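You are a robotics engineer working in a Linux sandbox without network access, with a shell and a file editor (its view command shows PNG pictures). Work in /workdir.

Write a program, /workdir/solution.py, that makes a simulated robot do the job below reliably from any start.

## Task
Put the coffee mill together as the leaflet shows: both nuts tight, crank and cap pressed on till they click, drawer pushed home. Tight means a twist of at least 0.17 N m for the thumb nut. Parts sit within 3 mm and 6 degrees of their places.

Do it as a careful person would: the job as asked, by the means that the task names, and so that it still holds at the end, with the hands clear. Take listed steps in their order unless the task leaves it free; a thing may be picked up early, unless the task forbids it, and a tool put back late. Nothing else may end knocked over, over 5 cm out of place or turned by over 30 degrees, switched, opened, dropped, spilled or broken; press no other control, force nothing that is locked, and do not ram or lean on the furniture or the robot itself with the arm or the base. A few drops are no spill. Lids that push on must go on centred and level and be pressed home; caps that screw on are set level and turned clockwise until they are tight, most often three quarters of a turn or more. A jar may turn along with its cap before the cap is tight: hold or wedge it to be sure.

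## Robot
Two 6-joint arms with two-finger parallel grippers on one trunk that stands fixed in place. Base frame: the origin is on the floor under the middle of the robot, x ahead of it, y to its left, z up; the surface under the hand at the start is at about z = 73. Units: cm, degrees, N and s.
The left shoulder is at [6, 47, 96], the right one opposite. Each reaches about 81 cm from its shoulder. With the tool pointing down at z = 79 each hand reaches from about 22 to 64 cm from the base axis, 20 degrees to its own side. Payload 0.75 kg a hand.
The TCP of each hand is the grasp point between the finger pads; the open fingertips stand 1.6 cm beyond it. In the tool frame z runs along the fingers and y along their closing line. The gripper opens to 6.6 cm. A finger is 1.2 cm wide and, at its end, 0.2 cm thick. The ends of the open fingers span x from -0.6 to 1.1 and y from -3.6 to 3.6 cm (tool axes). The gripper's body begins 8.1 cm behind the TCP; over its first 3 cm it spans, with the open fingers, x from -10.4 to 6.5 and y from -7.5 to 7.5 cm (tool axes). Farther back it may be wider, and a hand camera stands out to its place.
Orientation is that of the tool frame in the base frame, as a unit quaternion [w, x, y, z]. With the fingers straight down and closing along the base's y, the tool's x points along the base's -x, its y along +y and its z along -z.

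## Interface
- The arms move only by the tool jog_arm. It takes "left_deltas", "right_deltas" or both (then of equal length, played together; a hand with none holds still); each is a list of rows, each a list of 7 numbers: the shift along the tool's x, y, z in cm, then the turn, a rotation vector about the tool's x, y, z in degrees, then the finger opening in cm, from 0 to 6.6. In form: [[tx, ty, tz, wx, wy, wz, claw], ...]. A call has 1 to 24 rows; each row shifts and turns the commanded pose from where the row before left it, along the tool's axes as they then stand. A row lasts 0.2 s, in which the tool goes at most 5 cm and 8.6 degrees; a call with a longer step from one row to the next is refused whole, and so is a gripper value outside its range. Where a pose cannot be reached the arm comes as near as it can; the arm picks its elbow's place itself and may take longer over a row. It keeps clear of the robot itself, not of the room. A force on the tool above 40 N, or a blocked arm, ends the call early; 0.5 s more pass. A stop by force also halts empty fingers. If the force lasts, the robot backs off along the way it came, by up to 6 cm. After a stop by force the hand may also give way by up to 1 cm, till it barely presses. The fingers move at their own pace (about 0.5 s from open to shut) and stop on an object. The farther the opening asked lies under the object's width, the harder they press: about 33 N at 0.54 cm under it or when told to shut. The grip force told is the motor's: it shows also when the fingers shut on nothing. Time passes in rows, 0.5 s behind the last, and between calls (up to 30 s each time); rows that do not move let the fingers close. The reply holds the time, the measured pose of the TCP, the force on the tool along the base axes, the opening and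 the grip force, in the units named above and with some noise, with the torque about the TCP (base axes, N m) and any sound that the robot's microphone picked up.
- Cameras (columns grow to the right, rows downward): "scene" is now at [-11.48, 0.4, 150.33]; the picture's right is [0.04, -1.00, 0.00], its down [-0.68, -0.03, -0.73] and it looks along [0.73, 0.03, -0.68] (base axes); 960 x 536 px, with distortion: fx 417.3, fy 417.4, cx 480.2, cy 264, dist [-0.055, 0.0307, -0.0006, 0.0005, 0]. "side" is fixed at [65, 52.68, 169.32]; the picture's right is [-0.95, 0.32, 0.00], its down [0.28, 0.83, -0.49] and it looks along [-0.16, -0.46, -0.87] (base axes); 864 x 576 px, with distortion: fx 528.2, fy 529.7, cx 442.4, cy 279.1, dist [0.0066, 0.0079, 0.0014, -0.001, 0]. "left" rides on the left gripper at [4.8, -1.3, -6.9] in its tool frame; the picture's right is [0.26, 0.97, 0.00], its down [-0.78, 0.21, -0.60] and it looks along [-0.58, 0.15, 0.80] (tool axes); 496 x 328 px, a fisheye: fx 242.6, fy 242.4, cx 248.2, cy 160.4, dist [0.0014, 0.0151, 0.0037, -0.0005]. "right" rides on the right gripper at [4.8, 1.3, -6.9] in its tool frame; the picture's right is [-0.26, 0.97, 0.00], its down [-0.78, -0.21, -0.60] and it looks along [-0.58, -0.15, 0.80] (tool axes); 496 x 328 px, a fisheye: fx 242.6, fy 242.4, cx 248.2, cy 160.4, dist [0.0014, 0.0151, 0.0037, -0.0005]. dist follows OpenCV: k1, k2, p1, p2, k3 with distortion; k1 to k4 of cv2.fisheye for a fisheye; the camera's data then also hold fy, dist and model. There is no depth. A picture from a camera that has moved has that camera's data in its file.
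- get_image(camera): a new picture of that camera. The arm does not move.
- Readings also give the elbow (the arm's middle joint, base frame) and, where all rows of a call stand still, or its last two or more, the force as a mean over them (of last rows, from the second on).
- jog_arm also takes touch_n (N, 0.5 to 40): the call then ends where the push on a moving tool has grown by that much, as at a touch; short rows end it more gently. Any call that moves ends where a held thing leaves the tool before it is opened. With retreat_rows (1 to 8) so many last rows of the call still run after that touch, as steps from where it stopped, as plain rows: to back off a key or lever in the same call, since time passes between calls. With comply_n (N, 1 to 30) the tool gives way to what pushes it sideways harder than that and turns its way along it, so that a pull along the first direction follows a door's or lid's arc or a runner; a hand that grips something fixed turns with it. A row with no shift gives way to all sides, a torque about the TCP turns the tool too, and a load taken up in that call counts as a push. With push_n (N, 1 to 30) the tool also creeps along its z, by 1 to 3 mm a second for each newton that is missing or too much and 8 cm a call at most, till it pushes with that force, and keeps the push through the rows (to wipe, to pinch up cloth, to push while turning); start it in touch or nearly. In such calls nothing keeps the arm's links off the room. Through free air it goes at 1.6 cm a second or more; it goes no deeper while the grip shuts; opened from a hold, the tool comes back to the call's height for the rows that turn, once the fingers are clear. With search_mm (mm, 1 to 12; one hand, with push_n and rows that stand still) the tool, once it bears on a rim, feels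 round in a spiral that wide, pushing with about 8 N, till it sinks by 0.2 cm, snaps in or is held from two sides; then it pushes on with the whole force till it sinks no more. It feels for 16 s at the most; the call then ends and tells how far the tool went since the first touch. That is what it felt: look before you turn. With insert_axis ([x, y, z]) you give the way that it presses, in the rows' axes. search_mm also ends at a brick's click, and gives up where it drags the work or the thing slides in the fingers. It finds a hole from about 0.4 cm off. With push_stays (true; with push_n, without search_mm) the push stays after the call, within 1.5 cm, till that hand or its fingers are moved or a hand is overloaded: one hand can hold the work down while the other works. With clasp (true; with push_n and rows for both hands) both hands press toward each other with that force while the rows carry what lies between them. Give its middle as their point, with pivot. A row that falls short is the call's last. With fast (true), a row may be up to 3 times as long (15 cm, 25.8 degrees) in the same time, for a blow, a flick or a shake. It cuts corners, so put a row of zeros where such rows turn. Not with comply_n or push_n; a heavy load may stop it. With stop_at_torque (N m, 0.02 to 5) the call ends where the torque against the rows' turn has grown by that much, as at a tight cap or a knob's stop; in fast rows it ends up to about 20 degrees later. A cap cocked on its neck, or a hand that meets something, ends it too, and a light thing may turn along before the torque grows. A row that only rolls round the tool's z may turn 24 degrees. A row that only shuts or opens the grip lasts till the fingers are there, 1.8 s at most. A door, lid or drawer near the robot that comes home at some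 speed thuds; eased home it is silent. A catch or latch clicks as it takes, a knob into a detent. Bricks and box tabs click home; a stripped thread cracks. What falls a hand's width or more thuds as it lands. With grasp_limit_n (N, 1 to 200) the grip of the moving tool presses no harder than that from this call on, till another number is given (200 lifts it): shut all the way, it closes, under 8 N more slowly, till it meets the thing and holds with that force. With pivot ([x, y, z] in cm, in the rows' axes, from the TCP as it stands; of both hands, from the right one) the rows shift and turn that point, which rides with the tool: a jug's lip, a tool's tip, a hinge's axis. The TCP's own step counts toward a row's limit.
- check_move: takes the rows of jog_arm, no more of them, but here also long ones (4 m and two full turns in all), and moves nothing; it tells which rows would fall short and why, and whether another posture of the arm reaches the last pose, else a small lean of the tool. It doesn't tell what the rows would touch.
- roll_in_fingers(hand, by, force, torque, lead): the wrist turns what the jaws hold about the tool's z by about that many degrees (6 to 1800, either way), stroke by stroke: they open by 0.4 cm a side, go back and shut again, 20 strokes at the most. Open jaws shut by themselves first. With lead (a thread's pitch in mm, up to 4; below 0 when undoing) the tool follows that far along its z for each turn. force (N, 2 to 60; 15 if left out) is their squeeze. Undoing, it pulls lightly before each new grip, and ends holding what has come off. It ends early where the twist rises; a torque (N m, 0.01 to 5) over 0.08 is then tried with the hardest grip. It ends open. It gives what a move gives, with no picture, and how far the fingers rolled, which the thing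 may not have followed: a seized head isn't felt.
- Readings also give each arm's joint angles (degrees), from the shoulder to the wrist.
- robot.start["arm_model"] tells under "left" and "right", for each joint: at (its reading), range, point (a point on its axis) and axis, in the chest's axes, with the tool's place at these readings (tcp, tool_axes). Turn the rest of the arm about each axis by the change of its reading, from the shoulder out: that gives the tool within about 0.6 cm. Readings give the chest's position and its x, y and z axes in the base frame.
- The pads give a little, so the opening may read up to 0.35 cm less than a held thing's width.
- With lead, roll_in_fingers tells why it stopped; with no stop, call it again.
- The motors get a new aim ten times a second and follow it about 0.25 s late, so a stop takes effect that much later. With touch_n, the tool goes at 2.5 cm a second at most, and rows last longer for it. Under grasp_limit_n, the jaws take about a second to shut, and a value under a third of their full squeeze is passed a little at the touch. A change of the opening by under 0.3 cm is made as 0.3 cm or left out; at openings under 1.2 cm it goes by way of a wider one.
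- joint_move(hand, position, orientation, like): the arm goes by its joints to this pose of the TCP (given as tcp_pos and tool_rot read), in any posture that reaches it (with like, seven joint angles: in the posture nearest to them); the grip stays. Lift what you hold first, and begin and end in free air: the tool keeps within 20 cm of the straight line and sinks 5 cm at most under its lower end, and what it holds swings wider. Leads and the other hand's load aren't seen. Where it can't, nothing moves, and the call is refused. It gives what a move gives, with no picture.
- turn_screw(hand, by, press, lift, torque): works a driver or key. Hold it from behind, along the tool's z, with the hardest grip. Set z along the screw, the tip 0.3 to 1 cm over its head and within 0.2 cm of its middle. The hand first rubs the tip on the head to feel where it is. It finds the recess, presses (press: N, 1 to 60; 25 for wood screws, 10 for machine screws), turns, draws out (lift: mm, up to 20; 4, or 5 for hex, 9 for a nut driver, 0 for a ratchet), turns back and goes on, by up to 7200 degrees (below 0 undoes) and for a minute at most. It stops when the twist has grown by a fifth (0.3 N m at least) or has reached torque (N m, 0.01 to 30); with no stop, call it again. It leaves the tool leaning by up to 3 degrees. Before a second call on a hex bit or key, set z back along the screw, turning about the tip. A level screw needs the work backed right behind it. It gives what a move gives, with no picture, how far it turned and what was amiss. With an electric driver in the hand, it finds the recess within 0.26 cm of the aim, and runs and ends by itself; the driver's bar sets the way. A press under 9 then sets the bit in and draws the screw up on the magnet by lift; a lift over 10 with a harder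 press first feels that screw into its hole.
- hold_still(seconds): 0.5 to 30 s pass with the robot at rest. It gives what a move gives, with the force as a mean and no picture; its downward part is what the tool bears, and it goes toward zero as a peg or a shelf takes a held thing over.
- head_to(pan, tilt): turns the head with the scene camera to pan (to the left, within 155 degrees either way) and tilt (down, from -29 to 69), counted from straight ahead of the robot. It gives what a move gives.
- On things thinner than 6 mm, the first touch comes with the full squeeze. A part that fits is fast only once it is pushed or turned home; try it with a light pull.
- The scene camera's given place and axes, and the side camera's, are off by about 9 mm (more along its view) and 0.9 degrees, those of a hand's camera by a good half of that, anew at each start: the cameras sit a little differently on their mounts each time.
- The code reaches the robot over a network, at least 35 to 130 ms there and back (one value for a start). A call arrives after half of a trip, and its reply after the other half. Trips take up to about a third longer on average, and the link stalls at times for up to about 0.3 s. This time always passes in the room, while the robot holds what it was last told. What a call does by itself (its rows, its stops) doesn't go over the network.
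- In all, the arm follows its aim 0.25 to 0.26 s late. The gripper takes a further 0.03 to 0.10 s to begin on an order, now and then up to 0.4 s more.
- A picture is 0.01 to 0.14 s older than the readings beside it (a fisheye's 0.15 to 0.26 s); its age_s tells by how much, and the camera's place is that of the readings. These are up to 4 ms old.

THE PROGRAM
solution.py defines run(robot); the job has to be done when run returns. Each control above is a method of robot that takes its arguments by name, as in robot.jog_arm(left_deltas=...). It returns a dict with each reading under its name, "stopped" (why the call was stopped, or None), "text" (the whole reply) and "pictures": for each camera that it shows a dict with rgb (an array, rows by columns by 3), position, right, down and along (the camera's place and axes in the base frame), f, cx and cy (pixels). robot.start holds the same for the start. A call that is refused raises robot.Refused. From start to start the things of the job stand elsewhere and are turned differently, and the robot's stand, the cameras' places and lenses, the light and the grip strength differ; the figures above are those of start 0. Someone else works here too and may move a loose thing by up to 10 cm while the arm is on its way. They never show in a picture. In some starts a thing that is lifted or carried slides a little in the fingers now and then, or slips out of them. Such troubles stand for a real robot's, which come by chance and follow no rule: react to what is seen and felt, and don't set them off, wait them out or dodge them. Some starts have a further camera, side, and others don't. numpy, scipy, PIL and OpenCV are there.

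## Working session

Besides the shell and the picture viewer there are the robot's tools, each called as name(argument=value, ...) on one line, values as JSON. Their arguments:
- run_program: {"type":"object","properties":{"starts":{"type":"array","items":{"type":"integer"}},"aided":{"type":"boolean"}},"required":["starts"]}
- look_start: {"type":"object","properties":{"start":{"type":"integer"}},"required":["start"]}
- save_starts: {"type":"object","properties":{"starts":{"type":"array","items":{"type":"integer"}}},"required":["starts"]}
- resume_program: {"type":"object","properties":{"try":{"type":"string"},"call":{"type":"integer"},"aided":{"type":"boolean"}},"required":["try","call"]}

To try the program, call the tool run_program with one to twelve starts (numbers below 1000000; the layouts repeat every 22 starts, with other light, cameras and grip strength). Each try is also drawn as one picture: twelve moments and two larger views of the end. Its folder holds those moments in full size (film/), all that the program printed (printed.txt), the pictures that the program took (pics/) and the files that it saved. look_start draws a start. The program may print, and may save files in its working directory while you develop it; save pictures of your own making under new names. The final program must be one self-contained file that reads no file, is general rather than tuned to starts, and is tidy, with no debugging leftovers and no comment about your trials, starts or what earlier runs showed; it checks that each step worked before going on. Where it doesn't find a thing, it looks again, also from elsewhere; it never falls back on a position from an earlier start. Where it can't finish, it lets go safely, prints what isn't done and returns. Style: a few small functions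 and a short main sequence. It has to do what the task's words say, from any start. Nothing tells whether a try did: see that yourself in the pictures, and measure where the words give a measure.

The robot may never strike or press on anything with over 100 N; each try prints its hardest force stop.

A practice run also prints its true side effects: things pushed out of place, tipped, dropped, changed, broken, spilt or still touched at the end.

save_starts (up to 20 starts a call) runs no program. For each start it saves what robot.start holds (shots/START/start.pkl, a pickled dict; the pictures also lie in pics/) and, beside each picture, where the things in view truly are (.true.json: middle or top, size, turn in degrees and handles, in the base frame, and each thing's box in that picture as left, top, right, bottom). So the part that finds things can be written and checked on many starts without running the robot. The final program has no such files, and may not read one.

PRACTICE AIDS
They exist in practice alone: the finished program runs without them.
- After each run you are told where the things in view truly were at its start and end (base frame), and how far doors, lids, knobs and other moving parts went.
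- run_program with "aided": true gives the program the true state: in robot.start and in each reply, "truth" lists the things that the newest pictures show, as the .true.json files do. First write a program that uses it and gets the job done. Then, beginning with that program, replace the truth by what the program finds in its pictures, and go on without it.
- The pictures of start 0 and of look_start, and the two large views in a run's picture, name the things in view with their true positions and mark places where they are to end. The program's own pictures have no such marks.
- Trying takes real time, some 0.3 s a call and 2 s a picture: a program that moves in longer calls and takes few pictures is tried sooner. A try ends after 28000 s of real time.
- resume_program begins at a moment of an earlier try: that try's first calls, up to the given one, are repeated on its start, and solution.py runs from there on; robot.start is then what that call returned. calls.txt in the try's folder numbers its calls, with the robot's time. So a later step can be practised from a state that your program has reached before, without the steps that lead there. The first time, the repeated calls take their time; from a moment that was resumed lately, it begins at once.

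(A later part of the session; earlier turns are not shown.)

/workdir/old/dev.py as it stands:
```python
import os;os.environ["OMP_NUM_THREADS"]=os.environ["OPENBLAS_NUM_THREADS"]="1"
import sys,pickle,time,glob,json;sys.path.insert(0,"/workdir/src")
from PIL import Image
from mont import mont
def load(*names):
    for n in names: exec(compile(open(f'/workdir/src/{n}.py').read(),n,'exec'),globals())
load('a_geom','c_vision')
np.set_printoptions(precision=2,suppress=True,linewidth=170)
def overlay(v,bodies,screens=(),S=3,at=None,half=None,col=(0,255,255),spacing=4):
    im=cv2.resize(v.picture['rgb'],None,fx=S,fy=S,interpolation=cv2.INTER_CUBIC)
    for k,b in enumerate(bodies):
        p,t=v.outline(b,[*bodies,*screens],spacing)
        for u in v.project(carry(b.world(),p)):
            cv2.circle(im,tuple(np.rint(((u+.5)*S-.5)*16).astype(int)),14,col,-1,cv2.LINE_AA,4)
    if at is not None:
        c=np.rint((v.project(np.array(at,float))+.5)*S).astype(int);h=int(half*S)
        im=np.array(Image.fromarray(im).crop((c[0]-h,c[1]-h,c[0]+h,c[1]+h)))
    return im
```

```bash
cd /workdir; cat mk.sh lg.sh; cat src/c_vision.py; cat src/y_tools.py src/z_debug.py; ls
```

```text
#!/bin/bash
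# usage: mk.sh LAST SKIP [checkpoint] [extra]
cd /workdir; (echo 'import os; os.environ["OMP_NUM_THREADS"]=os.environ["OPENBLAS_NUM_THREADS"]="1"'; cat src/[a-g]_*.py src/y_tools.py; echo "LAST, SKIP, RESUME = $1, [$2], '$3'"; cat src/z_debug.py; [ -n "$4" ] && cat $4) > solution.py; python3 -m py_compile solution.py && wc -l solution.py
#!/bin/bash
# lg.sh run pattern-from [n]
grep -v "jog\|followed\|study" runs/$1/log.txt | grep -v '^  File\|^    [a-z~^]\|^     *[~^]' | sed -n "/$2/,\$p" | cut -c1-${4:-205} | head -${3:-40}


# ---------------------------------------------------------------- fitting shapes to pictures


class Body:
    """A pose, perhaps with a shape and riding on a parent. fit may move it by about `slack` (6 spreads)."""

    def __init__(self, shape, pose, slack=None, parent=None):
        self.shape, self.pose, self.parent = shape, pose, parent
        self.loosen(slack)

    def loosen(self, slack):
        self.anchor, self.slack = self.pose, None if slack is None else np.repeat(np.array(slack, float), 6 // len(slack))
        return self

    def chain(self):
        return [self] + (self.parent.chain() if self.parent else [])

    def world(self):
        return self.parent.world() @ self.pose if self.parent else self.pose


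def tones(rgb):
    """Brightness, redness and yellowness, on a scale on which light and shade shift only the first."""
    return np.log(rgb + 25) @ np.float32([[0.35, 1.0, 0.5], [0.45, -1.0, 0.5], [0.2, 0, -1.0]])


def camera_pose(picture):
    T = shift(picture["position"])
    T[:3, :3] = Rotation.from_matrix(np.stack([picture[k] for k in ("right", "down", "along")], 1)).as_matrix()
    return T


class View:
    """A picture, the body of the camera that took it and the bodies that may hide others in it."""

    def __init__(self, picture, camera, screens=()):
        self.picture, self.camera, self.screens = picture, camera, list(screens)
        self.f, self.fisheye = picture["f"], picture["model"] == "fisheye"
        self.rgb = cv2.GaussianBlur(picture["rgb"].astype(np.float32), (0, 0), 0.7)
        self.size = np.array(self.rgb.shape[1::-1])

    def eye(self):
        return place(self.camera.world())

    def project(self, points):
        x, y, z = np.moveaxis(carry(inv(self.camera.world()), points), -1, 0)
        k, p = self.picture["dist"], self.picture
        if self.fisheye:
            r = np.hypot(x, y) + 1e-9
            theta = np.arctan2(r, z)
            scale = theta * np.polyval([*k[3::-1], 1], np.minimum(theta, 1.5) ** 2) / r
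            u, v = x * scale, y * scale
        else:
            x, y = x / np.maximum(z, 1), y / np.maximum(z, 1)
            r2 = x * x + y * y
            scale = np.polyval([k[4], k[1], k[0], 1], r2)
            u = x * scale + 2 * k[2] * x * y + k[3] * (r2 + 2 * x * x)
            v = y * scale + 2 * k[3] * x * y + k[2] * (r2 + 2 * y * y)
        return np.stack([p["f"] * u + p["cx"], p["fy"] * v + p["cy"]], -1)

    def rays(self, pixels):
        p = self.picture
        matrix = np.array([[p["f"], 0, p["cx"]], [0, p["fy"], p["cy"]], [0, 0, 1]])
        undistort = cv2.fisheye.undistortPoints if self.fisheye else cv2.undistortPoints
        flat = undistort(np.reshape(pixels, (-1, 1, 2)).astype(float), matrix, np.array(p["dist"], float))[:, 0]
        return unit(np.c_[flat, np.ones(len(flat))]) @ self.camera.world()[:3, :3].T

    def point_at(self, pixel, height):
        """The point at this height that shows at this pixel."""
        ray = self.rays(pixel)[0]
        return self.eye() + ray * (height - self.eye()[2]) / min(ray[2], -0.05)

    def covers(self, pixels, margin=4):
        inside = ((pixels > margin) & (pixels < self.size - 1 - margin)).all(-1)
        return inside & (norm(pixels - self.size / 2, axis=-1) < 258 - margin) if self.fisheye else inside

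    def sample(self, image, pixels):
        rows = pixels.reshape(len(pixels), -1, 2).astype(np.float32)
        found = cv2.remap(image, rows, None, cv2.INTER_LINEAR, borderMode=cv2.BORDER_REPLICATE)
        return found.reshape(pixels.shape[:-1] + image.shape[2:])

    def unhidden(self, points, bodies):
        rays, clear = points - self.eye(), np.ones(len(points), bool)
        limit = 1 - 0.12 / norm(rays, axis=1)
        for body in bodies:
            T = body.world()
            clear &= body.shape.hits(carry(inv(T), self.eye()), rays @ T[:3, :3]).min(0) > limit
        return clear

    def outline(self, body, spacing=4):
        """The body's edge points that this view should show, with their tangents, in the body's frame."""
        T = body.world()
        eye = carry(inv(T), self.eye())
        points, tangents, ok = body.shape.edges(eye, spacing * max(8, norm(eye - body.shape.middle)) / self.f)
        ok &= self.covers(self.project(carry(T, points)))
        points, tangents = points[ok], tangents[ok]
        ok = self.unhidden(carry(T, points), {body, *self.screens})
        return points[ok], tangents[ok]

    def trace(self, body, points, tangents):
        """Pixels and unit normals of edge points."""
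        pixels = self.project(carry(body.world(), points))
        along = unit(self.project(carry(body.world(), points + 0.01 * tangents)) - pixels)
        return pixels, along[:, ::-1] * [1, -1]

    def contrast(self, pixels, normals, reach):
        """Offsets along the normals in half pixels, and how sharply the tones and the plain values change there."""
        offsets = np.arange(-2 * reach - 2, 2 * reach + 3) / 2
        line = pixels[:, None] + offsets[:, None] * normals[:, None]
        rgb = sum(self.sample(self.rgb, line + s * normals[:, None, ::-1] * [1, -1]) for s in (-1.3, 0, 1.3)) / 3
        return offsets[2:-2], *[norm(c[:, 3:-1] - c[:, 1:-3], axis=2) * self.covers(line[:, 2:-2], 2) for c in (tones(rgb), rgb)]

    def nearest_edges(self, pixels, normals, reach):
        """How far along its normal each pixel's best edge lies, and how clear that edge is (0 to 1)."""
        offsets, change, plain = self.contrast(pixels, normals, reach)
        left, mid, right, change = plain[:, :-2], plain[:, 1:-1], plain[:, 2:], change[:, 1:-1]
        clarity = np.where((mid > left) & (mid >= right), change ** 2 / (change ** 2 + 0.04 ** 2), 0)
        best = (clarity * change ** 0.25 * np.exp(-(offsets[1:-1] / reach) ** 2)).argmax(1)[:, None]
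        left, mid, right, clarity = [np.take_along_axis(a, best, 1)[:, 0] for a in (left, mid, right, clarity)]
        return offsets[1 + best[:, 0]] + 0.25 * np.clip((right - left) / (2 * mid - left - right + 1e-6), -1, 1), clarity


def edge_rows(view, body, points, tangents, free, reach):
    """Derivatives, offsets and clarity of one body's edge points in one view."""
    pixels, normals = view.trace(body, points, tangents)
    offsets, clarity = view.nearest_edges(pixels, normals, reach)
    points = carry(body.world(), points)
    slope = ((view.project(points + 0.01 * np.eye(3)[:, None]) - pixels) * normals).sum(-1).T / 0.01
    rows = np.zeros((len(points), len(free), 6))
    for i, node in enumerate(free):
        sign = (node in body.chain()) - (node in view.camera.chain())
        if sign:
            axes = node.parent.world()[:3, :3] if node.parent else np.eye(3)
            rows[:, i] = sign * np.hstack([slope @ axes, np.radians(np.cross(points - place(node.world()), slope)) @ axes])
    return rows.reshape(len(points), -1), offsets, clarity


def fit(sightings, reaches=(8, 6, 4, 3, 2, 2)):
    """Moves all loose bodies and cameras of the (view, body) pairs until the bodies' edges lie on the pictures' edges.

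    Each body gets `support`, the share of its edge `points` that were found; each loose one `spread`, its covariance.
    """
    sightings = list(sightings)
    free = list(dict.fromkeys(n for v, b in sightings for n in b.chain() + v.camera.chain() if n.slack is not None))
    prior = np.concatenate([n.slack for n in free]) ** -2.0
    marks = {body: [] for _, body in sightings}
    for turn_no, reach in enumerate(reaches):
        if turn_no % 2 == 0:
            outlines = [o for o in [(v, b, *v.outline(b)) for v, b in sightings] if len(o[2])]
        if not outlines:
            break
        found = [edge_rows(*o, free, reach) for o in outlines]
        rows, offsets, clarity = [np.concatenate(column) for column in zip(*found)]
        clarity = clarity * np.concatenate([np.full(len(o[2]), min(1, 120 / len(o[2]))) for o in outlines])
        pull = prior * np.concatenate([difference(n.anchor, n.pose) for n in free])
        step = np.zeros(len(prior))
        for scale in (reach, reach / 2, reach / 4, reach / 4):
            weighted = rows.T * (clarity / (1 + ((offsets - rows @ step) / scale) ** 2) / (0.5 * reach) ** 2)
            information = weighted @ rows + np.diag(prior)
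            step = np.linalg.solve(information, weighted @ offsets + pull)
        for i, node in enumerate(free):
            node.pose = nudge(node.pose, step[6 * i:6 * i + 6])
            node.spread = inv(information)[6 * i:6 * i + 6, 6 * i:6 * i + 6]
    for k, outline in enumerate(outlines):
        rows, offsets, clarity = found[k]
        marks[outline[1]].extend(clarity * np.exp(-(offsets - rows @ step) ** 2))
    for body, mark in marks.items():
        body.points, body.support = len(mark), sum(mark) / (len(mark) + 8)
    return sum(map(sum, marks.values())) / (sum(map(len, marks.values())) + 8)


def slide(view, bodies, reach):
    """The shift in pixels that lays the bodies' outline best on the picture's edges, and the mean clarity there."""
    traces = [view.trace(b, *view.outline(b, 6)) for b in bodies]
    pixels, normals = [np.concatenate(column) for column in zip(*traces)]
    if not len(pixels):
        return np.zeros(2), 0.0
    offsets, change, _ = view.contrast(pixels, normals, int(1.5 * reach) + 1)
    clarity = cv2.GaussianBlur(change ** 2 / (change ** 2 + 0.06 ** 2), (9, 1), 0)
    grid = np.mgrid[-reach:reach + 1, -reach:reach + 1].reshape(2, -1).T
    score = np.take_along_axis(clarity, np.rint(2 * (normals @ grid.T - offsets[0])).astype(int), 1).mean(0)
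    best = (score * (1 - 0.1 * (grid ** 2).sum(1) / reach ** 2)).argmax()
    return grid[best], score[best]


KINDS = {k.name: k for k, _ in STEPS}
def overlay(v,bodies,S=3,at=None,half=None,col=(0,255,255),spacing=4):
    from PIL import Image
    im=cv2.resize(v.picture['rgb'],None,fx=S,fy=S,interpolation=cv2.INTER_CUBIC)
    for k,b in enumerate(bodies):
        p,t=v.outline(b,spacing)
        for u in v.project(carry(b.world(),p)):
            cv2.circle(im,tuple(np.rint(((u+.5)*S-.5)*16).astype(int)),12,col,-1,cv2.LINE_AA,4)
    if at is not None:
        c=np.rint((v.project(np.array(at,float))+.5)*S).astype(int);h=int(half*S)
        im=np.array(Image.fromarray(im).crop((c[0]-h,c[1]-h,c[0]+h,c[1]+h)))
    return im
def true_mill(truth):
    t=[t for t in truth if t['name']=='mill box'][0];return shift([t['centre'][0],t['centre'][1],74.5])@spin(Z,t['yaw']+90)
def true_poses(t,F):
    """candidate poses of a truth entry, the most likely first"""
    k=KINDS[t['name']];mid=shift(-k.shape.middle);c=shift(t['centre']);yaw=t['yaw']+(180 if k is DRAWER else 0)*0
    if t['tilt'] in (0,180): Ts=[c@spin(Z,yaw+a)@spin(X,t['tilt'])@mid for a in ((0,180) if k is DRAWER else (0,))];return Ts
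    if k is CRANK and t['tilt']>60: Ts=[c@spin(Z,yaw)@spin(Y,a)@spin(X,s*t['tilt'])@mid for s in(1,-1) for a in range(-15,16,3)]
    elif t['tilt']>80: Ts=[c@spin(Z,yaw+a)@spin(X,t['tilt'])@mid for a in range(0,360,15)]
    else: Ts=[c@spin(Z,a)@spin(X,t['tilt'])@spin(Z,yaw+b-a)@mid for a in range(0,360,10) for b in ((0,180) if k is DRAWER else (0,))]
    G=[Body(BOARD,F),Body(Shape(SURROUNDS.solids[0]),F)];pts=np.r_[k.shape.corners,k.shape.edges(99*Z+X,.3)[0]]
    def pen(T):
        d=np.array([distances(carry(T,pts),[g]).min() for g in G]);return abs(d.min())+(.3*abs(d.max()) if t['tilt']<80 else 0)
    return sorted(Ts,key=pen)


import os, pickle, time, traceback
from PIL import Image
np.set_printoptions(precision=2, suppress=True, linewidth=200)
LOGF = open('log.txt', 'w')
T0 = time.time()
def log(*a):
    print('%4d %4.0f %4.0f' % (Spy.count, time.time() - T0, time.process_time()), *a, file=LOGF, flush=True)
class Spy:
    count = 0; truth = {}; pic = 0; rows = []; F = None
    def __init__(s, robot):
        s.robot, s.start, s.Refused = robot, robot.start, robot.Refused
        s.see(robot.start)
    def see(s, d):
        if d.get('truth'):
            Spy.last = d['truth']
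            for name in {t['name'] for t in d['truth']}:
                ts = [t for t in d['truth'] if t['name'] == name]
                if name == 'thumb nut' and len(ts) == 1 and len(Spy.truth.get(name, [])) == 2: ts.append(max(Spy.truth[name], key=lambda t: norm(np.subtract(t['centre'], ts[0]['centre']))))
                Spy.truth[name] = ts
            if Spy.F is None and 'mill box' in Spy.truth: Spy.F = true_mill(Spy.truth['mill box'])
    def __getattr__(s, name):
        f = getattr(s.robot, name)
        def call(**k):
            d = f(**k); Spy.count += 1; s.see(d)
            if name == 'jog_arm':
                side = 'left' if 'left_deltas' in k else 'right'; rows = k[side + '_deltas']
                Spy.rows.append((side, rows, {a: b for a, b in k.items() if 'deltas' not in a}, {a: b for a, b in d.items() if a.startswith(side) or a in ('stopped', 'time_s')}))
                odd = [l for l in d['text'].split('\n') if l and not l.startswith(('left', 'right', 'chest', 'head', 'time_s', 'stops so far'))]
                opts = {a: b for a, b in k.items() if 'deltas' not in a}
                log('   jog', side[0], len(rows), 'claw', round(rows[-1][6], 2), opts or '', 'pos', d[side + '_tcp_pos'], 'F', d[side + '_ft_force'], 'M', d[side + '_torque'], 'gap', d[side + '_finger_gap'], d[side + '_finger_force'], '!!' + str(odd) if odd else '')
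            elif name == 'get_image': Spy.pic += 1
            return d
        return call
def traced(f, show=lambda *a, **k: ''):
    def g(*a, **k):
        log('>', f.__name__, show(*a, **k))
        try: return f(*a, **k)
        except Trouble as e: log('TROUBLE in', f.__name__, e); raise
    g.__name__ = f.__name__
    return g
def shot(tag, views, bodies, at, half=90):
    ims = [overlay(v, bodies, S=3, at=at, half=half) for v in views]
    if ims: Image.fromarray(np.concatenate(ims, 1)).save('o_%04d_%s.jpg' % (Spy.count, tag), quality=85)
def pose_text(T): return '%s tilt %.1f@%.0f yaw %.1f' % (place(T), angle_between(axis_z(T), Z), bearing(axis_z(T)), bearing(T[:, 0]))
def true_near(bench, part):
    if Spy.F is None: return ''
    M = true_mill(Spy.truth['mill box']); est = carry(inv(bench.mill.world()), part.centre())
    t = min(Spy.truth.get(part.kind.name, [dict(centre=[0, 0, 0], tilt=0, yaw=0)]), key=lambda t: norm(carry(inv(M), np.array(t['centre'])) - est)); c = carry(inv(M), np.array(t['centre']))
    return 'true %s tilt %s yaw %s err %s' % (c.round(1), t['tilt'], t['yaw'], est - c)
_track = track
def track(bench, views, *bodies):
    _track(bench, views, *bodies); bench.views = views
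    if not bodies and bench.seated() and bench.seated()[-1].kind is NUT:
        nut = bench.seated()[-1]; log('  nut z %.2f sup %.2f' % (nut.pose[2, 3] - nut.goal[2, 3] + THREAD, nut.support), true_near(bench, nut), 'mill', difference(bench.mill.pose, np.eye(4))[[0, 1, 5]])
        if Spy.pic % 3 == 0: shot('nut', views, [bench.mill] + bench.seated(), nut.centre())
_measure = measure
def measure(bench, arm, seat, gate=0):
    r = _measure(bench, arm, seat, gate); p = arm.load
    log('  measure', p.kind.name, 'off', difference(arm.hand.anchor @ p.pose, r[0]), 'sup %.2f box %.2f' % (p.support, bench.mill.support), 'lean', *[turn_of(s.pose @ inv(s.seat))[:2] for s in bench.seated()[:1]], 'mill', difference(bench.mill.pose, np.eye(4))[[0, 1, 5]], true_near(bench, p))
    shot('measure', bench.views, [bench.mill, p] + bench.seated(), place(p.world()))
    return r
_sits = sits
def sits(bench, p, views):
    r = _sits(bench, p, views); log('  sits', p.kind.name, r, difference(inv(bench.mill.world()) @ p.pose, p.goal), 'sup %.2f' % p.support, p.points, true_near(bench, p)); shot('sits', views, [bench.mill, p], p.centre()); return r
_study = study_load
def study_load(bench, arm):
    v = _study(bench, arm); p = arm.load
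    log('  study', p.kind.name, 'sup %.2f' % p.support, 'moved', difference(p.pose, p.anchor), 'gap', arm.gap)
    if Spy.fresh or norm(difference(p.pose, p.anchor)[:3]) > .3: shot('study', [v], [p], p.centre(), 110)
    Spy.fresh = False; return v
Spy.fresh = True
_identify = identify
def identify(bench, p, views):
    r = _identify(bench, p, views); log('  identify', p.kind.name, r, 'sup %.2f' % p.support, pose_text(p.pose), true_near(bench, p)); shot('locate', views, [p], p.centre(), 70); Spy.fresh = True; return r
_place = place_parts
def place_parts(bench, clues, parts):
    _place(bench, clues, parts)
    for p in parts: log('  found', p.kind.name, carry(inv(bench.board.pose), p.centre()), true_near(bench, p))
_ease = Arm.ease
def ease(self, goal, *a, **k):
    tip = a[0] if a else np.eye(4); c = Spy.count; e = place(goal) - place(self.hand.anchor @ tip); ok = _ease(self, goal, *a, **k); log('  eased', ok, Spy.count - c, e, 'left', difference(goal, self.hand.anchor @ tip)); return ok
Arm.ease = ease
_follow = Arm.follow
def follow(self, path, *a, **k):
    r = _follow(self, path, *a, **k); log('   followed', self.side, 'q', self.q.round(0), 'miss', path[-1] - self.q, place(self.pose_at(path[-1])) - self.position()); return r
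Arm.follow = follow
pick = traced(pick, lambda b, arm, part, g, hand: '%s %s tilt %.0f az %.0f %s depth %.2f' % (arm.side, part.kind.name, angle_between(axis_z(hand), -Z), bearing(axis_z(hand)), '^' if hand[2, 0] > 0 else 'v', part.kind.depths[g]))
set_down, insert, let_go, hold_down, survey, recover, press_home, push_home, fetch, locate, screw_down, get_ready = map(traced, (set_down, insert, let_go, hold_down, survey, recover, press_home, push_home, fetch, locate, screw_down, get_ready)); pass_gate = traced(pass_gate, lambda b, a, s, g: g)

def checkpoint(b, step):
    pack = dict(mill=b.mill.pose, board=b.board.pose, parts=[(p.pose, p.seat) for p in b.parts], random=b.random, arms=[{k: getattr(a, k) for k in ('bias', 'tool', 'doubt', 'claw', 'sent', 'given_mount', 'mount', 'told', 'gap', 'force')} for a in b.arms])
    pickle.dump(dict(bench=pack, step=step, count=Spy.count, F=Spy.F, truth=Spy.truth, key=Spy.key), open('ck_%s.pkl' % step, 'wb'))
    log('CHECKPOINT', step, 'call', Spy.count)
def restore(robot, path):
    D = pickle.load(open(path, 'rb')); s = D['bench']; Spy.count, Spy.F = D['count'], D['F']; Spy.truth = {**D['truth'], **Spy.truth}; Spy.key = D['key']
    robot.start = dict(robot.start, pictures={k: dict(position=np.zeros(3), right=X, down=Y, along=Z) for k in ('left', 'right')})
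    if 'left_tcp_pos' not in robot.start: robot.start = dict(robot.hold_still(seconds=0.5), pictures=robot.start['pictures'])
    b = Bench(robot); b.mill.pose = s['mill']; b.board.pose = s['board']; b.random = s['random']
    for a, d in zip(b.arms, s['arms']): a.__dict__.update(d); a.read(robot.start)
    for p, (p.pose, p.seat) in zip(b.parts, s['parts']):
        if p.seat is not None: p.parent = b.mill
    return b, D['step']

def run(robot):
    robot = Spy(robot); step = -1
    try:
        if RESUME and robot.start.get('time_s', 1) > 0: bench, first = restore(robot, RESUME)
        else:
            bench, first, Spy.key = Bench(robot), 0, 0
            persist(bench, get_ready)
            for arm in bench.arms: log('bias', arm.bias, difference(arm.tool, TOOL))
            persist(bench, survey)
        jobs = [(f, p) for p in bench.parts for f in [build_in] + [screw_down] * (p.kind is NUT)]
        for step, (f, p) in list(enumerate(jobs))[first:LAST]:
            checkpoint(bench, step)
            if step not in SKIP: persist(bench, f, p)
        checkpoint(bench, LAST); recover(bench); print('done')
    except Exception:
        log(traceback.format_exc()); print('step', step, traceback.format_exc()[-100:])
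    pickle.dump((Spy.rows, {k: v for k, v in robot.start.items() if k != 'pictures'}), open('rows.pkl', 'wb'))
__pycache__
armerr.pkl
bak
base0.py
common.py
data
dev.py
dump.py
lag.py
lag2.py
lag3.py
lag4.py
lag5.py
lag6.py
lagD.pkl
lagR.pkl
lg.sh
m0.py
m1.py
m10.py
m2.py
m3.py
m4.py
m5.py
m6.py
m7.py
m8.py
m9.py
mk.sh
mont.py
old
pf.py
pics
plot.py
r3.py
runs
shots
show_parts.py
solution.py
src
start0
t_c1.py
t_col.py
t_col2.py
t_edge.py
t_f.py
t_f1.py
t_f2.py
t_f3.py
t_f4.py
t_f5.py
t_gt.py
t_h.py
t_id.py
t_mill.py
t_plan.py
t_shape.py
t_sw.py
t_v.py
t_x1.py
tri.py
v
vis.py
x1.py
x2.py
x3.py
x4.py
x5.py
x6.py
x7.py
```

```bash
cd /workdir/src; cat f_calib.py f_find.py
```

```text
# ---------------------------------------------------------------- finding the mill and calibrating against it


def best_fit(sightings, body, poses, reaches):
    """Fits from each of these poses of body and keeps the best; returns its support."""
    results = []
    for body.pose in poses:
        results.append((fit(sightings, reaches), body.pose))
    body.pose = max(results, key=lambda result: result[0])[1]
    return fit(sightings, (3, 2, 2))


def register(view, mover, bodies, reach):
    """Corrects mover, which is or carries the view's camera, so that the bodies fit the picture."""
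    start, eye, guesses = mover.pose, inv(mover.world()) @ view.camera.world(), []
    for roll in np.linspace(-1, 1, 5) * reach / 7:
        mover.pose = start @ eye @ spin(Z, roll) @ inv(eye)
        (right, down), score = slide(view, bodies, reach)
        guesses.append((score, mover.pose @ eye @ turn(np.degrees([down, -right, 0]) / view.f) @ inv(eye)))
    guesses.sort(key=lambda guess: -guess[0])
    return best_fit([(view, body) for body in bodies], mover, [pose for _, pose in guesses[:3]], (10, 8, 6, 6, 4, 4))


def recentre(view, body, reach):
    """Shifts a body across the line of sight to where the picture shows it, at most `reach` pixels away."""
    pixels, _ = slide(view, [body], reach)
    middle = carry(body.world(), body.shape.middle)
    slope = (view.project(middle + 0.1 * np.eye(3)) - view.project(middle)).T / 0.1
    return shift(np.linalg.pinv(slope) @ pixels) @ body.pose


def scene_view(bench, pan=0, tilt=48):
    bench.robot.head_to(pan=pan, tilt=tilt)
    picture = bench.robot.get_image(camera="scene")["pictures"]["scene"]
    return View(picture, Body(None, camera_pose(picture), (0.9, 0.9)), [bench.mill, bench.board])


def find_board(bench):
    """Finds the board, with the box on it, in the head camera's picture."""
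    for pan, tilt in ((0, 48), (12, 40), (-12, 55)):
        view, board, guesses = scene_view(bench, pan, tilt), bench.board, []
        height = place(board.pose)[2]
        for x, y in itertools.product((48, 56, 64), range(-24, 25, 8)):
            board.pose = shift([x, y, height])
            pixels, score = slide(view, [bench.mill, board], 22)
            guesses.append((score, shift(view.point_at(view.project(place(board.pose)) + pixels, height))))
        guesses.sort(key=lambda guess: -guess[0])
        view.camera.loosen(None)
        board.loosen((30, 30, 1, 0.5, 0.5, 4))
        support = best_fit([(view, bench.mill), (view, board)], board, [pose for _, pose in guesses[:4]], (8, 6, 4, 3))
        board.pose = shift([*view.point_at(view.project(place(board.pose)), height)]) @ spin(Z, bearing(board.pose[:, 0]))
        board.loosen(None)
        if support > 0.35:
            return
    raise Trouble("the mill's box was not found")


def calibrate_camera(bench, arm):
    """Finds where the hand's camera sits from how it sees the fingers."""
    camera, sightings = Body(None, arm.mount, (0.7, 0.4)), []
    for claw in (2.0, 5.5):
        arm.grip(claw)
        picture = bench.snap(arm).picture
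        fingers = [Body(finger.shape, finger.pose) for finger in arm.fingers]
        view = View(picture, camera, fingers)
        sightings += [(view, finger) for finger in fingers[:2]]
    starts = shift(list(itertools.product((-0.7, 0, 0.7), repeat=3))) @ arm.mount
    best_fit(sightings, camera, starts, (18, 14, 10, 6, 4, 3))
    arm.mount = camera.pose


def adjust_arms(bench, sights, board):
    """Finds the joint offsets, tool offsets and place of the board that explain the sights best."""
    spreads = np.r_[([1.5] * 6 + [0.3] * 3 + [1.2] * 3) * 2, 2, 2, 0.4, 0.05, 0.05, 1.5]

    def residuals(x):
        step = x * spreads
        for arm, own in zip(bench.arms, step[:24].reshape(2, 12)):
            arm.bias, arm.tool = own[:6], nudge(TOOL, own[6:])
        bench.board.pose = nudge(board, step[24:])
        misses = [weight @ difference(bench.board.pose @ seen, arm.pose_at(q)) for arm, q, seen, weight in sights]
        return np.concatenate([x] + [miss / (1 + miss @ miss / 12) ** 0.25 for miss in misses])

    residuals(least_squares(residuals, np.zeros(len(spreads)), ftol=1e-3).x)
    for arm in bench.arms:
        arm.note(arm.told)


def calibrate_arms(bench):
    """Each hand looks at the mill from several sides; the joints' readings are then corrected to agree with that."""
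    board, sights = bench.board.pose, []
    for arm in bench.arms:
        known = 0
        for viewpoint in CALIBRATION_VIEWS:
            views = bench.look_from_side(arm, *viewpoint)
            if views and register(views[0], arm.hand, [bench.mill, bench.board], 45 if known < 2 else 20) > 0.4:
                weight = np.linalg.cholesky(inv(arm.hand.spread + np.diag(np.repeat([0.05, 0.15], 3) ** 2))).T
                sights.append((arm, arm.q, inv(bench.board.pose) @ arm.hand.pose, weight))
                adjust_arms(bench, sights, board)
                known += 1
        if known < 4:
            raise Trouble(f"the {arm.side} camera did not make out the mill")
        arm.doubt = (0.12, 0.3)
        bench.park(arm)


def get_ready(bench):
    """Finds the mill and calibrates both cameras and both arms."""
    for arm in bench.arms:
        bench.park(arm)
    find_board(bench)
    for arm in bench.arms:
        calibrate_camera(bench, arm)
    with bench.keeping_high():
        calibrate_arms(bench)


CALIBRATION_VIEWS = [((-2, 0, 5), 30, 45, 28), ((-3, 0, 7), 45, 65, 18), ((-3, 0, 7), 10, 35, 20), ((0, 0, 7), 75, 40, 18),
                     ((-3, 0, 7), 45, 25, 18), ((-6, 0, 3), 0, 55, 26), ((0, 14, 2), 60, 55, 30), ((-3, 22, 0), 20, 60, 32)]


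# ---------------------------------------------------------------- finding the parts

PAINTS = {"": ((-0.3, 0, 0), (0.6, 0.25, 0.25)),                # mean and spread of the tones, against the board's
          "board": ((-0.03, 0, 0), (0.17, 0.04, 0.047)), "table": ((-0.06, -0.24, -0.29), (0.22, 0.06, 0.05)),
          "brass": ((-0.41, 0.1, 0.55), (0.3, 0.1, 0.2)), "iron": ((-0.8, -0.07, -0.22), (0.3, 0.08, 0.12)),
          "red": ((-0.86, 0.55, 0.2), (0.36, 0.2, 0.11)), "walnut": ((-0.73, 0.1, 0.04), (0.3, 0.08, 0.1)),
          "wood": ((-0.28, 0.04, 0.03), (0.28, 0.06, 0.08)), "steel": ((-0.23, -0.05, -0.15), (0.33, 0.1, 0.14))}
MEANS, SPREADS = np.float32(list(PAINTS.values())).transpose(1, 0, 2)
WORST = np.float32([-0.15 if paint in ("wood", "steel") else -1 for paint in PAINTS])    # these two may look like the ground
SLANTS = np.radians(np.arange(0, 180, 22.5, dtype=np.float32))
DIRECTIONS = unit(np.array([v for v in itertools.product(range(-2, 3), repeat=3) if max(np.abs(v)) == 2]))
EDGE_POINTS, FACE_POINTS = 36, 24
SURVEY_VIEWS = [((-12, 32, 0), 40, 70, 34), ((6, 34, 0), 10, 65, 34), ((8, 10, 0), 70, 65, 32), ((-14, 8, 0), 50, 70, 34)]


def paints_of(*bodies):
    return np.array([list(PAINTS).index(solid.paint) for body in bodies for solid in body.shape.solids])


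def evenly(mask, count):
    found = np.flatnonzero(mask)
    return found[((np.arange(count) + 0.5) * len(found) / count).astype(int)]


@functools.cache
def templates(kind):
    """The part as seen from each of DIRECTIONS: points on its edges, next to those and on its faces; paints; length; area."""
    rows, shape, step = [], kind.shape, kind.shape.radius / 14
    grid = np.mgrid[-14:15, -14:15].reshape(2, -1).T * step
    for direction in DIRECTIONS:
        eye = shape.middle + 25 * direction + 0.01
        points, tangents, shown = shape.edges(eye, step)
        shown[shown] = shape.hits(eye, points[shown] - eye).min(0) > 0.995
        rays = shape.middle - eye + grid @ np.linalg.svd(direction[None])[2][1:]
        hits = shape.hits(eye, rays)
        met = hits.min(0) < np.inf
        edge, face = evenly(shown, EDGE_POINTS), evenly(met, FACE_POINTS)
        rows.append((np.r_[points[edge], points[edge] + 0.1 * tangents[edge], eye + rays[face] * hits.min(0)[face, None]],
                     paints_of(kind)[hits.argmin(0)[face]], shown.sum() * step, met.sum() * step ** 2))
    return [np.array(column) for column in zip(*rows)]


def paint_odds(colour, expected):
    """For each pixel and paint, from -1 to 1: whether that paint explains the pixel better than the expected one."""
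    ground = np.isin(expected, (1, 2))
    colour = colour - (np.median((colour - MEANS[expected])[ground], 0) if ground.any() else 0)
    odds = -3 * np.log1p((((colour[:, :, None] - MEANS) / SPREADS) ** 2).sum(-1) / 3) - np.log(SPREADS).sum(1)
    rival = np.maximum(np.take_along_axis(odds, expected[..., None], 2), odds.max(2, keepdims=True) - 3)
    return np.maximum(np.tanh((odds - rival) / 2), WORST)


def edge_odds(colour):
    """For each pixel and slant, from 0 to 1: how clearly an edge runs there."""
    across, down = [cv2.Sobel(colour, -1, *order, scale=0.125) for order in ((1, 0), (0, 1))]
    a, b, c = (across ** 2).sum(-1), (across * down).sum(-1), (down ** 2).sum(-1)
    clarity = (a + c) / (0.5 * (a + c + cv2.dilate(a + c, np.ones((3, 3)))) + 0.035 ** 2)
    return clarity[..., None] * (0.5 + 0.5 * np.cos(2 * SLANTS - np.arctan2(-2 * b, c - a)[..., None])) ** 5


class Clues:
    """The edges and paints in a view that the known bodies do not explain."""

    def __init__(self, view, known):
        grid, colour = np.stack(np.meshgrid(*[np.arange(0.5, n, 2) for n in view.size]), -1), tones(view.rgb)
        self.view, self.rays, self.depth = view, view.rays(grid), 999.0 * view.covers(grid)
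        depths = np.concatenate([self.depth[None]] + [self.depths(body) for body in known])
        self.depth, expected = depths.min(0), np.r_[0, paints_of(*known)][depths.argmin(0)]
        fresh = np.float32(expected > 0)
        for body in [body for body in known if body.shape is not SURROUNDS and paints_of(body).any()]:
            column, row = ((view.project(carry(body.world(), view.outline(body, 2)[0])) + 0.5) // 2).astype(int).T
            fresh[row, column] = 0
        fresh = cv2.erode(fresh, np.ones((3, 3)))[..., None]
        self.paints = paint_odds(cv2.resize(colour, grid.shape[1::-1], interpolation=cv2.INTER_AREA), expected) * (0.3 + 0.7 * fresh)
        fresh = cv2.resize(fresh, colour.shape[1::-1])[..., None]
        edges = edge_odds(colour) * fresh
        self.edges = {blur: cv2.dilate(edges, np.ones((blur, blur))) - 0.3 * fresh for blur in (3, 5)}

    def depths(self, body):
        T = body.world()
        return body.shape.hits(carry(inv(T), self.view.eye()), self.rays @ T[:3, :3]).reshape(-1, *self.depth.shape)

    def explain(self, body):
        """Takes what shows this body out of account."""
        covered = np.uint8(self.depths(body).min(0) < self.depth + 1)
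        self.depth[cv2.dilate(covered, np.ones((3, 3))) > 0] = 0

    def cells(self, points):
        """The pixels of points, their rows and columns, and whether they show."""
        pixels = self.view.project(points)
        column, row = np.moveaxis(np.clip(pixels + 0.5, 0, self.view.size - 1).astype(int), -1, 0)
        return pixels, row, column, norm(points - self.view.eye(), axis=-1) < self.depth[row // 2, column // 2] + 0.7

    def weigh(self, kind, poses, blur=3):
        """For each pose of a part: how much speaks for it here, and how much could."""
        middles, found = carry(poses, kind.shape.middle[None])[:, 0], np.zeros((2, len(poses)))
        live = self.view.covers(self.view.project(middles), -10)
        poses, rays = poses[live], self.view.eye() - middles[live]
        which = ((rays[:, None] @ poses[:, :3, :3])[:, 0] @ DIRECTIONS.T).argmax(1)
        points, paints, length, area = [column[which] for column in templates(kind)]
        pixels, row, column, shown = self.cells(carry(poses, points))
        edge, ahead, face = slice(EDGE_POINTS), slice(EDGE_POINTS, 2 * EDGE_POINTS), slice(2 * EDGE_POINTS, None)
        slant = np.rint(bearing(pixels[:, ahead] - pixels[:, edge]) / 22.5).astype(int) % 8
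        edges = self.edges[blur][row[:, edge], column[:, edge], slant] * shown[:, edge]
        faces = self.paints[row[:, face] // 2, column[:, face] // 2, paints] * shown[:, face]
        found[:, live] = (length * edges.mean(1) + area * faces.mean(1),
                          0.7 * length * shown[:, edge].mean(1) + area * shown[:, face].mean(1))
        return found


def merit(clues, kind, poses, blur=3):
    score, most = sum(clue.weigh(kind, poses, blur) for clue in clues)
    return score / (most + 1) ** 0.5


def likeness(clues, part):
    """The share of the possible evidence that the clues give for the part; below 0 where they speak against it."""
    score, most = sum(clue.weigh(part.kind, part.world()[None])[:, 0] for clue in clues)
    return score / (most + 5)


def ground(points):
    """The height of the table, the board or the box under points of the board's frame."""
    x, y = points[..., 0], points[..., 1]
    on_board = (x > BOARD_X[0]) & (x < BOARD_X[1]) & (y > BOARD_Y[0]) & (y < BOARD_Y[1])
    return np.where(np.maximum(np.abs(x), np.abs(y)) < 5.5, BOX_TOP, np.where(on_board, BOARD_TOP, TABLE))


def settle(bench, kind, guesses):
    """Poses for rows of x, y, yaw, rest and two leans: the part lies on what is under it, or leans on the board's rim."""
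    x, y, yaw, rest, lean, heel = guesses.T
    beyond = np.array([x - BOARD_X[1], y - BOARD_Y[1], BOARD_X[0] - x, BOARD_Y[0] - y])
    rim = np.array([Y, -X, -Y, X])[beyond.argmax(0)]
    leaning = (lean > 0) & (beyond.max(0) > -2) & (beyond.max(0) < kind.shape.radius)
    poses = turn(leaning[:, None] * (lean[:, None] * rim + heel[:, None] * np.cross(Z, rim)))
    poses = shift(np.c_[x, y, 0 * x]) @ poses @ spin(Z, yaw) @ np.array(kind.rests)[rest.astype(int)] @ shift(-kind.shape.middle)
    skin = carry(poses, kind.skin)
    return bench.board.pose @ shift(np.outer((ground(skin) - skin[..., 2]).max(1), Z)) @ poses


def suspects(bench, kind, clues):
    """Places in the board's frame, drawn by how much the views show there that may be a part of this kind."""
    spots = np.mgrid[-30:20:0.6, -50:50:0.6, 0.7:1].reshape(3, -1).T
    spots[:, 2] += ground(spots)
    votes, count = 0, 0.5
    for clue in clues:
        _, row, column, shown = clue.cells(carry(bench.board.pose, spots))
        votes += shown * (clue.edges[5][row, column].max(1) + 0.5 * clue.paints[row // 2, column // 2][:, paints_of(kind)].max(1))
        count += shown
    weights = np.maximum(votes / count - 0.15, 1e-4)
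    return bench.random.choice(spots[:, :2], int(1500 * kind.shape.radius), p=weights / weights.sum())


def recognise(bench, kind, clues, spots):
    """The likeliest poses of a part of this kind with its middle near one of the spots, the best first."""
    draw, count = bench.random, len(spots)
    guesses = np.c_[spots, draw.uniform(0, 360, count), draw.integers(len(kind.rests), size=count),
                    draw.uniform(-45, 45, count) / max(1, kind.shape.radius / 3), draw.normal(0, 5, count)]
    guesses = guesses[np.argsort(-merit(clues, kind, settle(bench, kind, guesses), 5))]
    guesses = guesses[np.sort(np.unique(guesses[:, :4] // [3, 3, 60, 1], axis=0, return_index=True)[1])]
    for blur, keep, step in ((5, 60, 0.5), (5, 36, 0.35), (5, 24, 0.3), (3, 18, 0.2), (3, 14, 0.15), (3, 12, 0.1)):
        changes = draw.normal(0, step, (30, 6)) * [1, 1, 50 / kind.shape.radius, 0, 20, 20] * np.sign(np.arange(30))[:, None]
        trials = guesses[:keep, None] + changes
        merits = merit(clues, kind, settle(bench, kind, trials.reshape(-1, 6)), blur).reshape(len(trials), -1)
        guesses = trials[np.arange(len(trials)), merits.argmax(1)][np.argsort(-merits.max(1))]
    return settle(bench, kind, guesses)


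def gather(bench, views, unknown):
    """The clues in these views, in which the unknown parts hide nothing."""
    for view in views:
        view.screens = [body for body in view.screens if body not in unknown]
    return [Clues(view, view.screens + bench.furniture) for view in views]


def place_parts(bench, clues, parts):
    """Gives each part the pose that the clues speak for most; the surest part first takes its clues from the others."""
    def search(part):
        poses = np.r_[recognise(bench, part.kind, clues, suspects(bench, part.kind, clues))[:1], part.pose[None]]
        merits = merit(clues, part.kind, poses)
        part.pose = poses[merits.argmax()]
        return merits.max()

    offers = {part: search(part) for part in parts}
    while offers:
        part = max(offers, key=offers.get)
        if merit(clues, part.kind, part.pose[None])[0] < offers[part] - 0.3:
            offers[part] = search(part)
            continue
        del offers[part]
        for clue in clues:
            clue.explain(part)


def survey(bench):
    """Looks the whole bench over, with the head and with both hands, and finds all loose parts."""
    views = []
    with bench.keeping_high():
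        for arm in bench.arms:
            bench.park(bench.other(arm))
            arm.grip(WIDE_OPEN)
            for point, azimuth, elevation, distance in SURVEY_VIEWS:
                views += bench.look_from_side(arm, point, azimuth + bench.random.uniform(-15, 15), elevation, distance)
        views.append(overview(bench))
    for view in views[:-1]:
        fit([(view, bench.mill), (view, bench.board)], (4, 3, 2))
    place_parts(bench, gather(bench, views, bench.loose()), bench.loose())


def overview(bench):
    """The head's view of the bench, with both hands out of the way."""
    for arm in bench.arms:
        bench.park(arm)
    view = scene_view(bench)
    register(view, view.camera, [bench.mill, bench.board], 20)
    return view


def examine(bench, part):
    """Looks closely at the part from two sides and sees just how it lies. Returns whether it is there."""
    arm = min(bench.arms, key=lambda arm: norm(arm.shoulder - part.centre()))
    arm.grip(WIDE_OPEN)
    toward, views = bearing(part.centre() - arm.shoulder) + bench.random.uniform(-10, 10), []
    for aside, elevation in ((-40, 55), (40, 50)):
        views += bench.look(arm, part.centre(), toward + aside, elevation, 11 + part.shape.radius)
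    return len(views) > 0 and identify(bench, part, views)


def identify(bench, part, views):
    """Fits the part's likeliest poses near its last one to the views and keeps the best. Returns whether that is good."""
    clues, kind, results = gather(bench, views, [part]), part.kind, []
    spots = carry(inv(bench.board.pose), part.centre())[:2] + bench.random.normal(0, 0.6, (int(600 * kind.shape.radius), 2))
    for pose in [*recognise(bench, kind, clues, spots), part.pose]:
        if pose is part.pose or all(norm(turn_of(pose @ kind.turns @ inv(other)), axis=1).min() > 12 for _, other in results):
            trial = Part(kind, pose).loosen((0.5, 8))
            results.append((fit([(view, trial) for view in views], (7, 5, 4, 3, 2, 2)) + likeness(clues, trial), trial.pose))
    part.pose, part.views = max(results, key=lambda result: result[0])[1], views
    fair = 0.38 if WORST[paints_of(kind)].max() > -1 else 0.5
    return fit([(view, part.loosen((0.3, 4))) for view in views], (3, 2, 2)) > fair and likeness(clues, part) > fair - 0.23


def locate(bench, part):
    """Finds out just how the part lies; looks the bench over anew where anything is not where it was."""
    for attempt in range(4):
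        clues = gather(bench, [overview(bench)], bench.loose())
        if attempt or any(likeness(clues, other) < -0.1 for other in bench.loose()):
            survey(bench)
        if examine(bench, part):
            return
    raise Trouble(f"the {part.kind.name} was not found")
```

```bash
cd /workdir; cat dev.py t_f2.py t_plan.py; ls data runs/036_start1 | head -100; free -m
```

```text
import os;os.environ["OMP_NUM_THREADS"]=os.environ["OPENBLAS_NUM_THREADS"]="1"
import sys,pickle,time,glob,json
from PIL import Image
from mont import mont
for _f in sorted(glob.glob('/workdir/src/[a-g]_*.py')): exec(compile(open(_f).read(),_f,'exec'),globals())
np.set_printoptions(precision=2,suppress=True,linewidth=170)
exec(open('/workdir/src/y_tools.py').read(),globals())
class Fake:
    def __init__(s,n): s.start=pickle.load(open(f'/workdir/shots/{n}/start.pkl','rb'))
def truth_of(n):
    seen={}
    for f in sorted(glob.glob(f'/workdir/shots/{n}/pics/*.true.json')):
        for t in json.load(open(f))['things']: seen[(t['name'],tuple(t['centre']))]=t
    return list(seen.values())
def load(n):
    D=pickle.load(open(f'/workdir/data/{n}.pkl','rb'));b=Bench(Fake(n));b.board.pose=D['bench']['board'];V=[]
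    for a,d in zip(b.arms,D['bench']['arms']): a.__dict__.update(d)
    for r in D['views']:
        p=dict(r['picture']);p['rgb']=cv2.imdecode(np.frombuffer(p['rgb'],np.uint8),1)
        if r['side']:
            arm=b.arms[r['side']=='right'];o=b.other(arm);arm.gap,o.gap=r['told'][1],r['told'][3];arm.note(r['told'][0]);o.note(r['told'][2])
            v=View(p,Body(None,arm.mount,parent=arm.hand),b.things()+arm.fingers+o.fingers+[Body(PALM,o.hand.pose)])
        else:
            v=View(p,Body(None,r['camera'],(0.9,0.9)),b.things());register(v,v.camera,b.things(),20);v.camera.loosen(None)
        v.r=r;v.tag=r['tag'];V.append(v)
    b.D=b.board.pose@inv(D['F']);b.F=D['F'];b.truth=D['truth']
    return b,V
from dev import *
def perr(k,T,G):
    c=norm(carry(T,k.shape.middle)-carry(G,k.shape.middle));a=norm(turn_of(T@k.turns@inv(G)),axis=-1).min()
    return c,a
def one(n):
    b,V=load(n);G=pickle.load(open(f'data/gt{n}.pkl','rb'));b.random=np.random.default_rng(SEED)
    idx=[i for i,v in enumerate(V) if v.tag in('over','scene')];t=time.time()
    for i in idx[1:]: fit([(V[i],x) for x in b.things()],(4,3,2))
    C=gather(b,[V[i] for i in idx],[]);out=[];P=[Part(k,np.eye(4)) for k,_ in STEPS];D=[c.depth.copy() for c in C]
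    place_parts(b,C,P);t=time.time()-t
    for c,d in zip(C,D): c.depth=d
    for p in P:
        k=p.kind;e=min(perr(k,p.pose,g['pose']) for g in G if g['name']==k.name and set(g['idx'])&set(idx))
        q=Part(k,shift([-5,5,0])@p.pose)
        out.append('%s %2.0f,%2.0f%s'%(k.name.split()[1][:2],100*likeness(C,p),100*likeness(C[:1],p),('' if e[0]<.6 and e[1]<15 else 'f' if e[0]<.6 else ' X%.1f/%.0f%s'%(*e,carry(inv(b.board.pose),p.centre()).round(0) if e[0]>2 else ''))))
    return '%2d %2.0fs '%(n,t)+'|'.join(out)
SEED=int(os.environ.get('SEED',0))
if __name__=='__main__':
    t=time.time();[templates(k) for k,_ in STEPS];print('templates',time.time()-t)
    from multiprocessing import Pool
    with Pool(2) as P:
        for r in P.imap(one,[int(a) for a in sys.argv[1:]] or range(22)): print(r,flush=True)
from dev import *
for n in map(int,sys.argv[1:]):
    B=Bench(Fake(n));tr=truth_of(n);F=B.board.pose=true_mill(tr)
    B.parts=[Part(KINDS[t['name']],true_poses(t,F)[0]) for t in tr if t['name'] in KINDS]
    out=[];t0=time.time()
    for kind,i in STEPS:
        ps=[p for p in B.parts if p.kind is kind and p.seat is None]
        if not ps:out.append(kind.name+' missing');continue
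        p=ps[0];seat=F@kind.seats[i];s=kind.name.split()[1][:4]+':'
        for k in range(5):
            try:arm,g,hand,to=B.plan(p,seat)
            except Trouble as e:s+='FAIL';break
            ok=np.zeros(len(kind.grasps),bool);ok[g]=1
            c1=B.grasp_costs(arm,p,p.pose,np.outer([0,1.2,3.5],Z),ok)[0][g];c2=B.grasp_costs(arm,p,to,seating_shifts(kind) if to is seat else np.outer([0,3.5],Z),ok)[0][g]
            s+='%s%.0f%s(%.1f,%.1f)'%(arm.side[0].upper(),angle_between(axis_z(hand),-Z),'^' if hand[2,0]>0 else 'v',c1,c2);p.pose=to
            if to is seat:break
        p.pose=seat;p.seat=p.pose;out.append(s)
    print(n,'%.0fs'%(time.time()-t0),' '.join(out),flush=True)
data:
0.pkl
1.pkl
10.pkl
11.pkl
12.pkl
13.pkl
14.pkl
15.pkl
16.pkl
17.pkl
18.pkl
19.pkl
2.pkl
20.pkl
21.pkl
3.pkl
4.pkl
5.pkl
6.pkl
7.pkl
8.pkl
9.pkl
col.pkl
gt0.pkl
gt1.pkl
gt10.pkl
gt11.pkl
gt12.pkl
gt13.pkl
gt14.pkl
gt15.pkl
gt16.pkl
gt17.pkl
gt18.pkl
gt19.pkl
gt2.pkl
gt20.pkl
gt21.pkl
gt3.pkl
gt4.pkl
gt5.pkl
gt6.pkl
gt7.pkl
gt8.pkl
gt9.pkl

runs/036_start1:
calls.txt
ck_0.pkl
ck_1.pkl
ck_10.pkl
ck_11.pkl
ck_2.pkl
ck_3.pkl
ck_4.pkl
ck_5.pkl
ck_6.pkl
ck_7.pkl
ck_8.pkl
ck_9.pkl
film
film.png
log.txt
o_0095_locate.jpg
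o_0111_study.jpg
o_0120_measure.jpg
o_0124_measure.jpg
o_0146_measure.jpg
o_0148_measure.jpg
o_0153_measure.jpg
o_0158_sits.jpg
o_0172_locate.jpg
o_0189_study.jpg
o_0196_measure.jpg
o_0201_measure.jpg
o_0208_measure.jpg
o_0214_measure.jpg
o_0221_measure.jpg
o_0229_measure.jpg
o_0231_measure.jpg
o_0238_measure.jpg
o_0243_sits.jpg
o_0254_locate.jpg
o_0266_study.jpg
o_0273_measure.jpg
o_0279_measure.jpg
o_0290_measure.jpg
o_0297_measure.jpg
o_0305_measure.jpg
o_0311_measure.jpg
o_0313_measure.jpg
o_0323_measure.jpg
o_0328_sits.jpg
o_0340_locate.jpg
o_0372_locate.jpg
o_0387_study.jpg
o_0395_measure.jpg
o_0403_measure.jpg
o_0411_measure.jpg
               total        used        free      shared  buff/cache   available
Mem:            3984         355        3647          13         210        3629
Swap:              0           0           0
```

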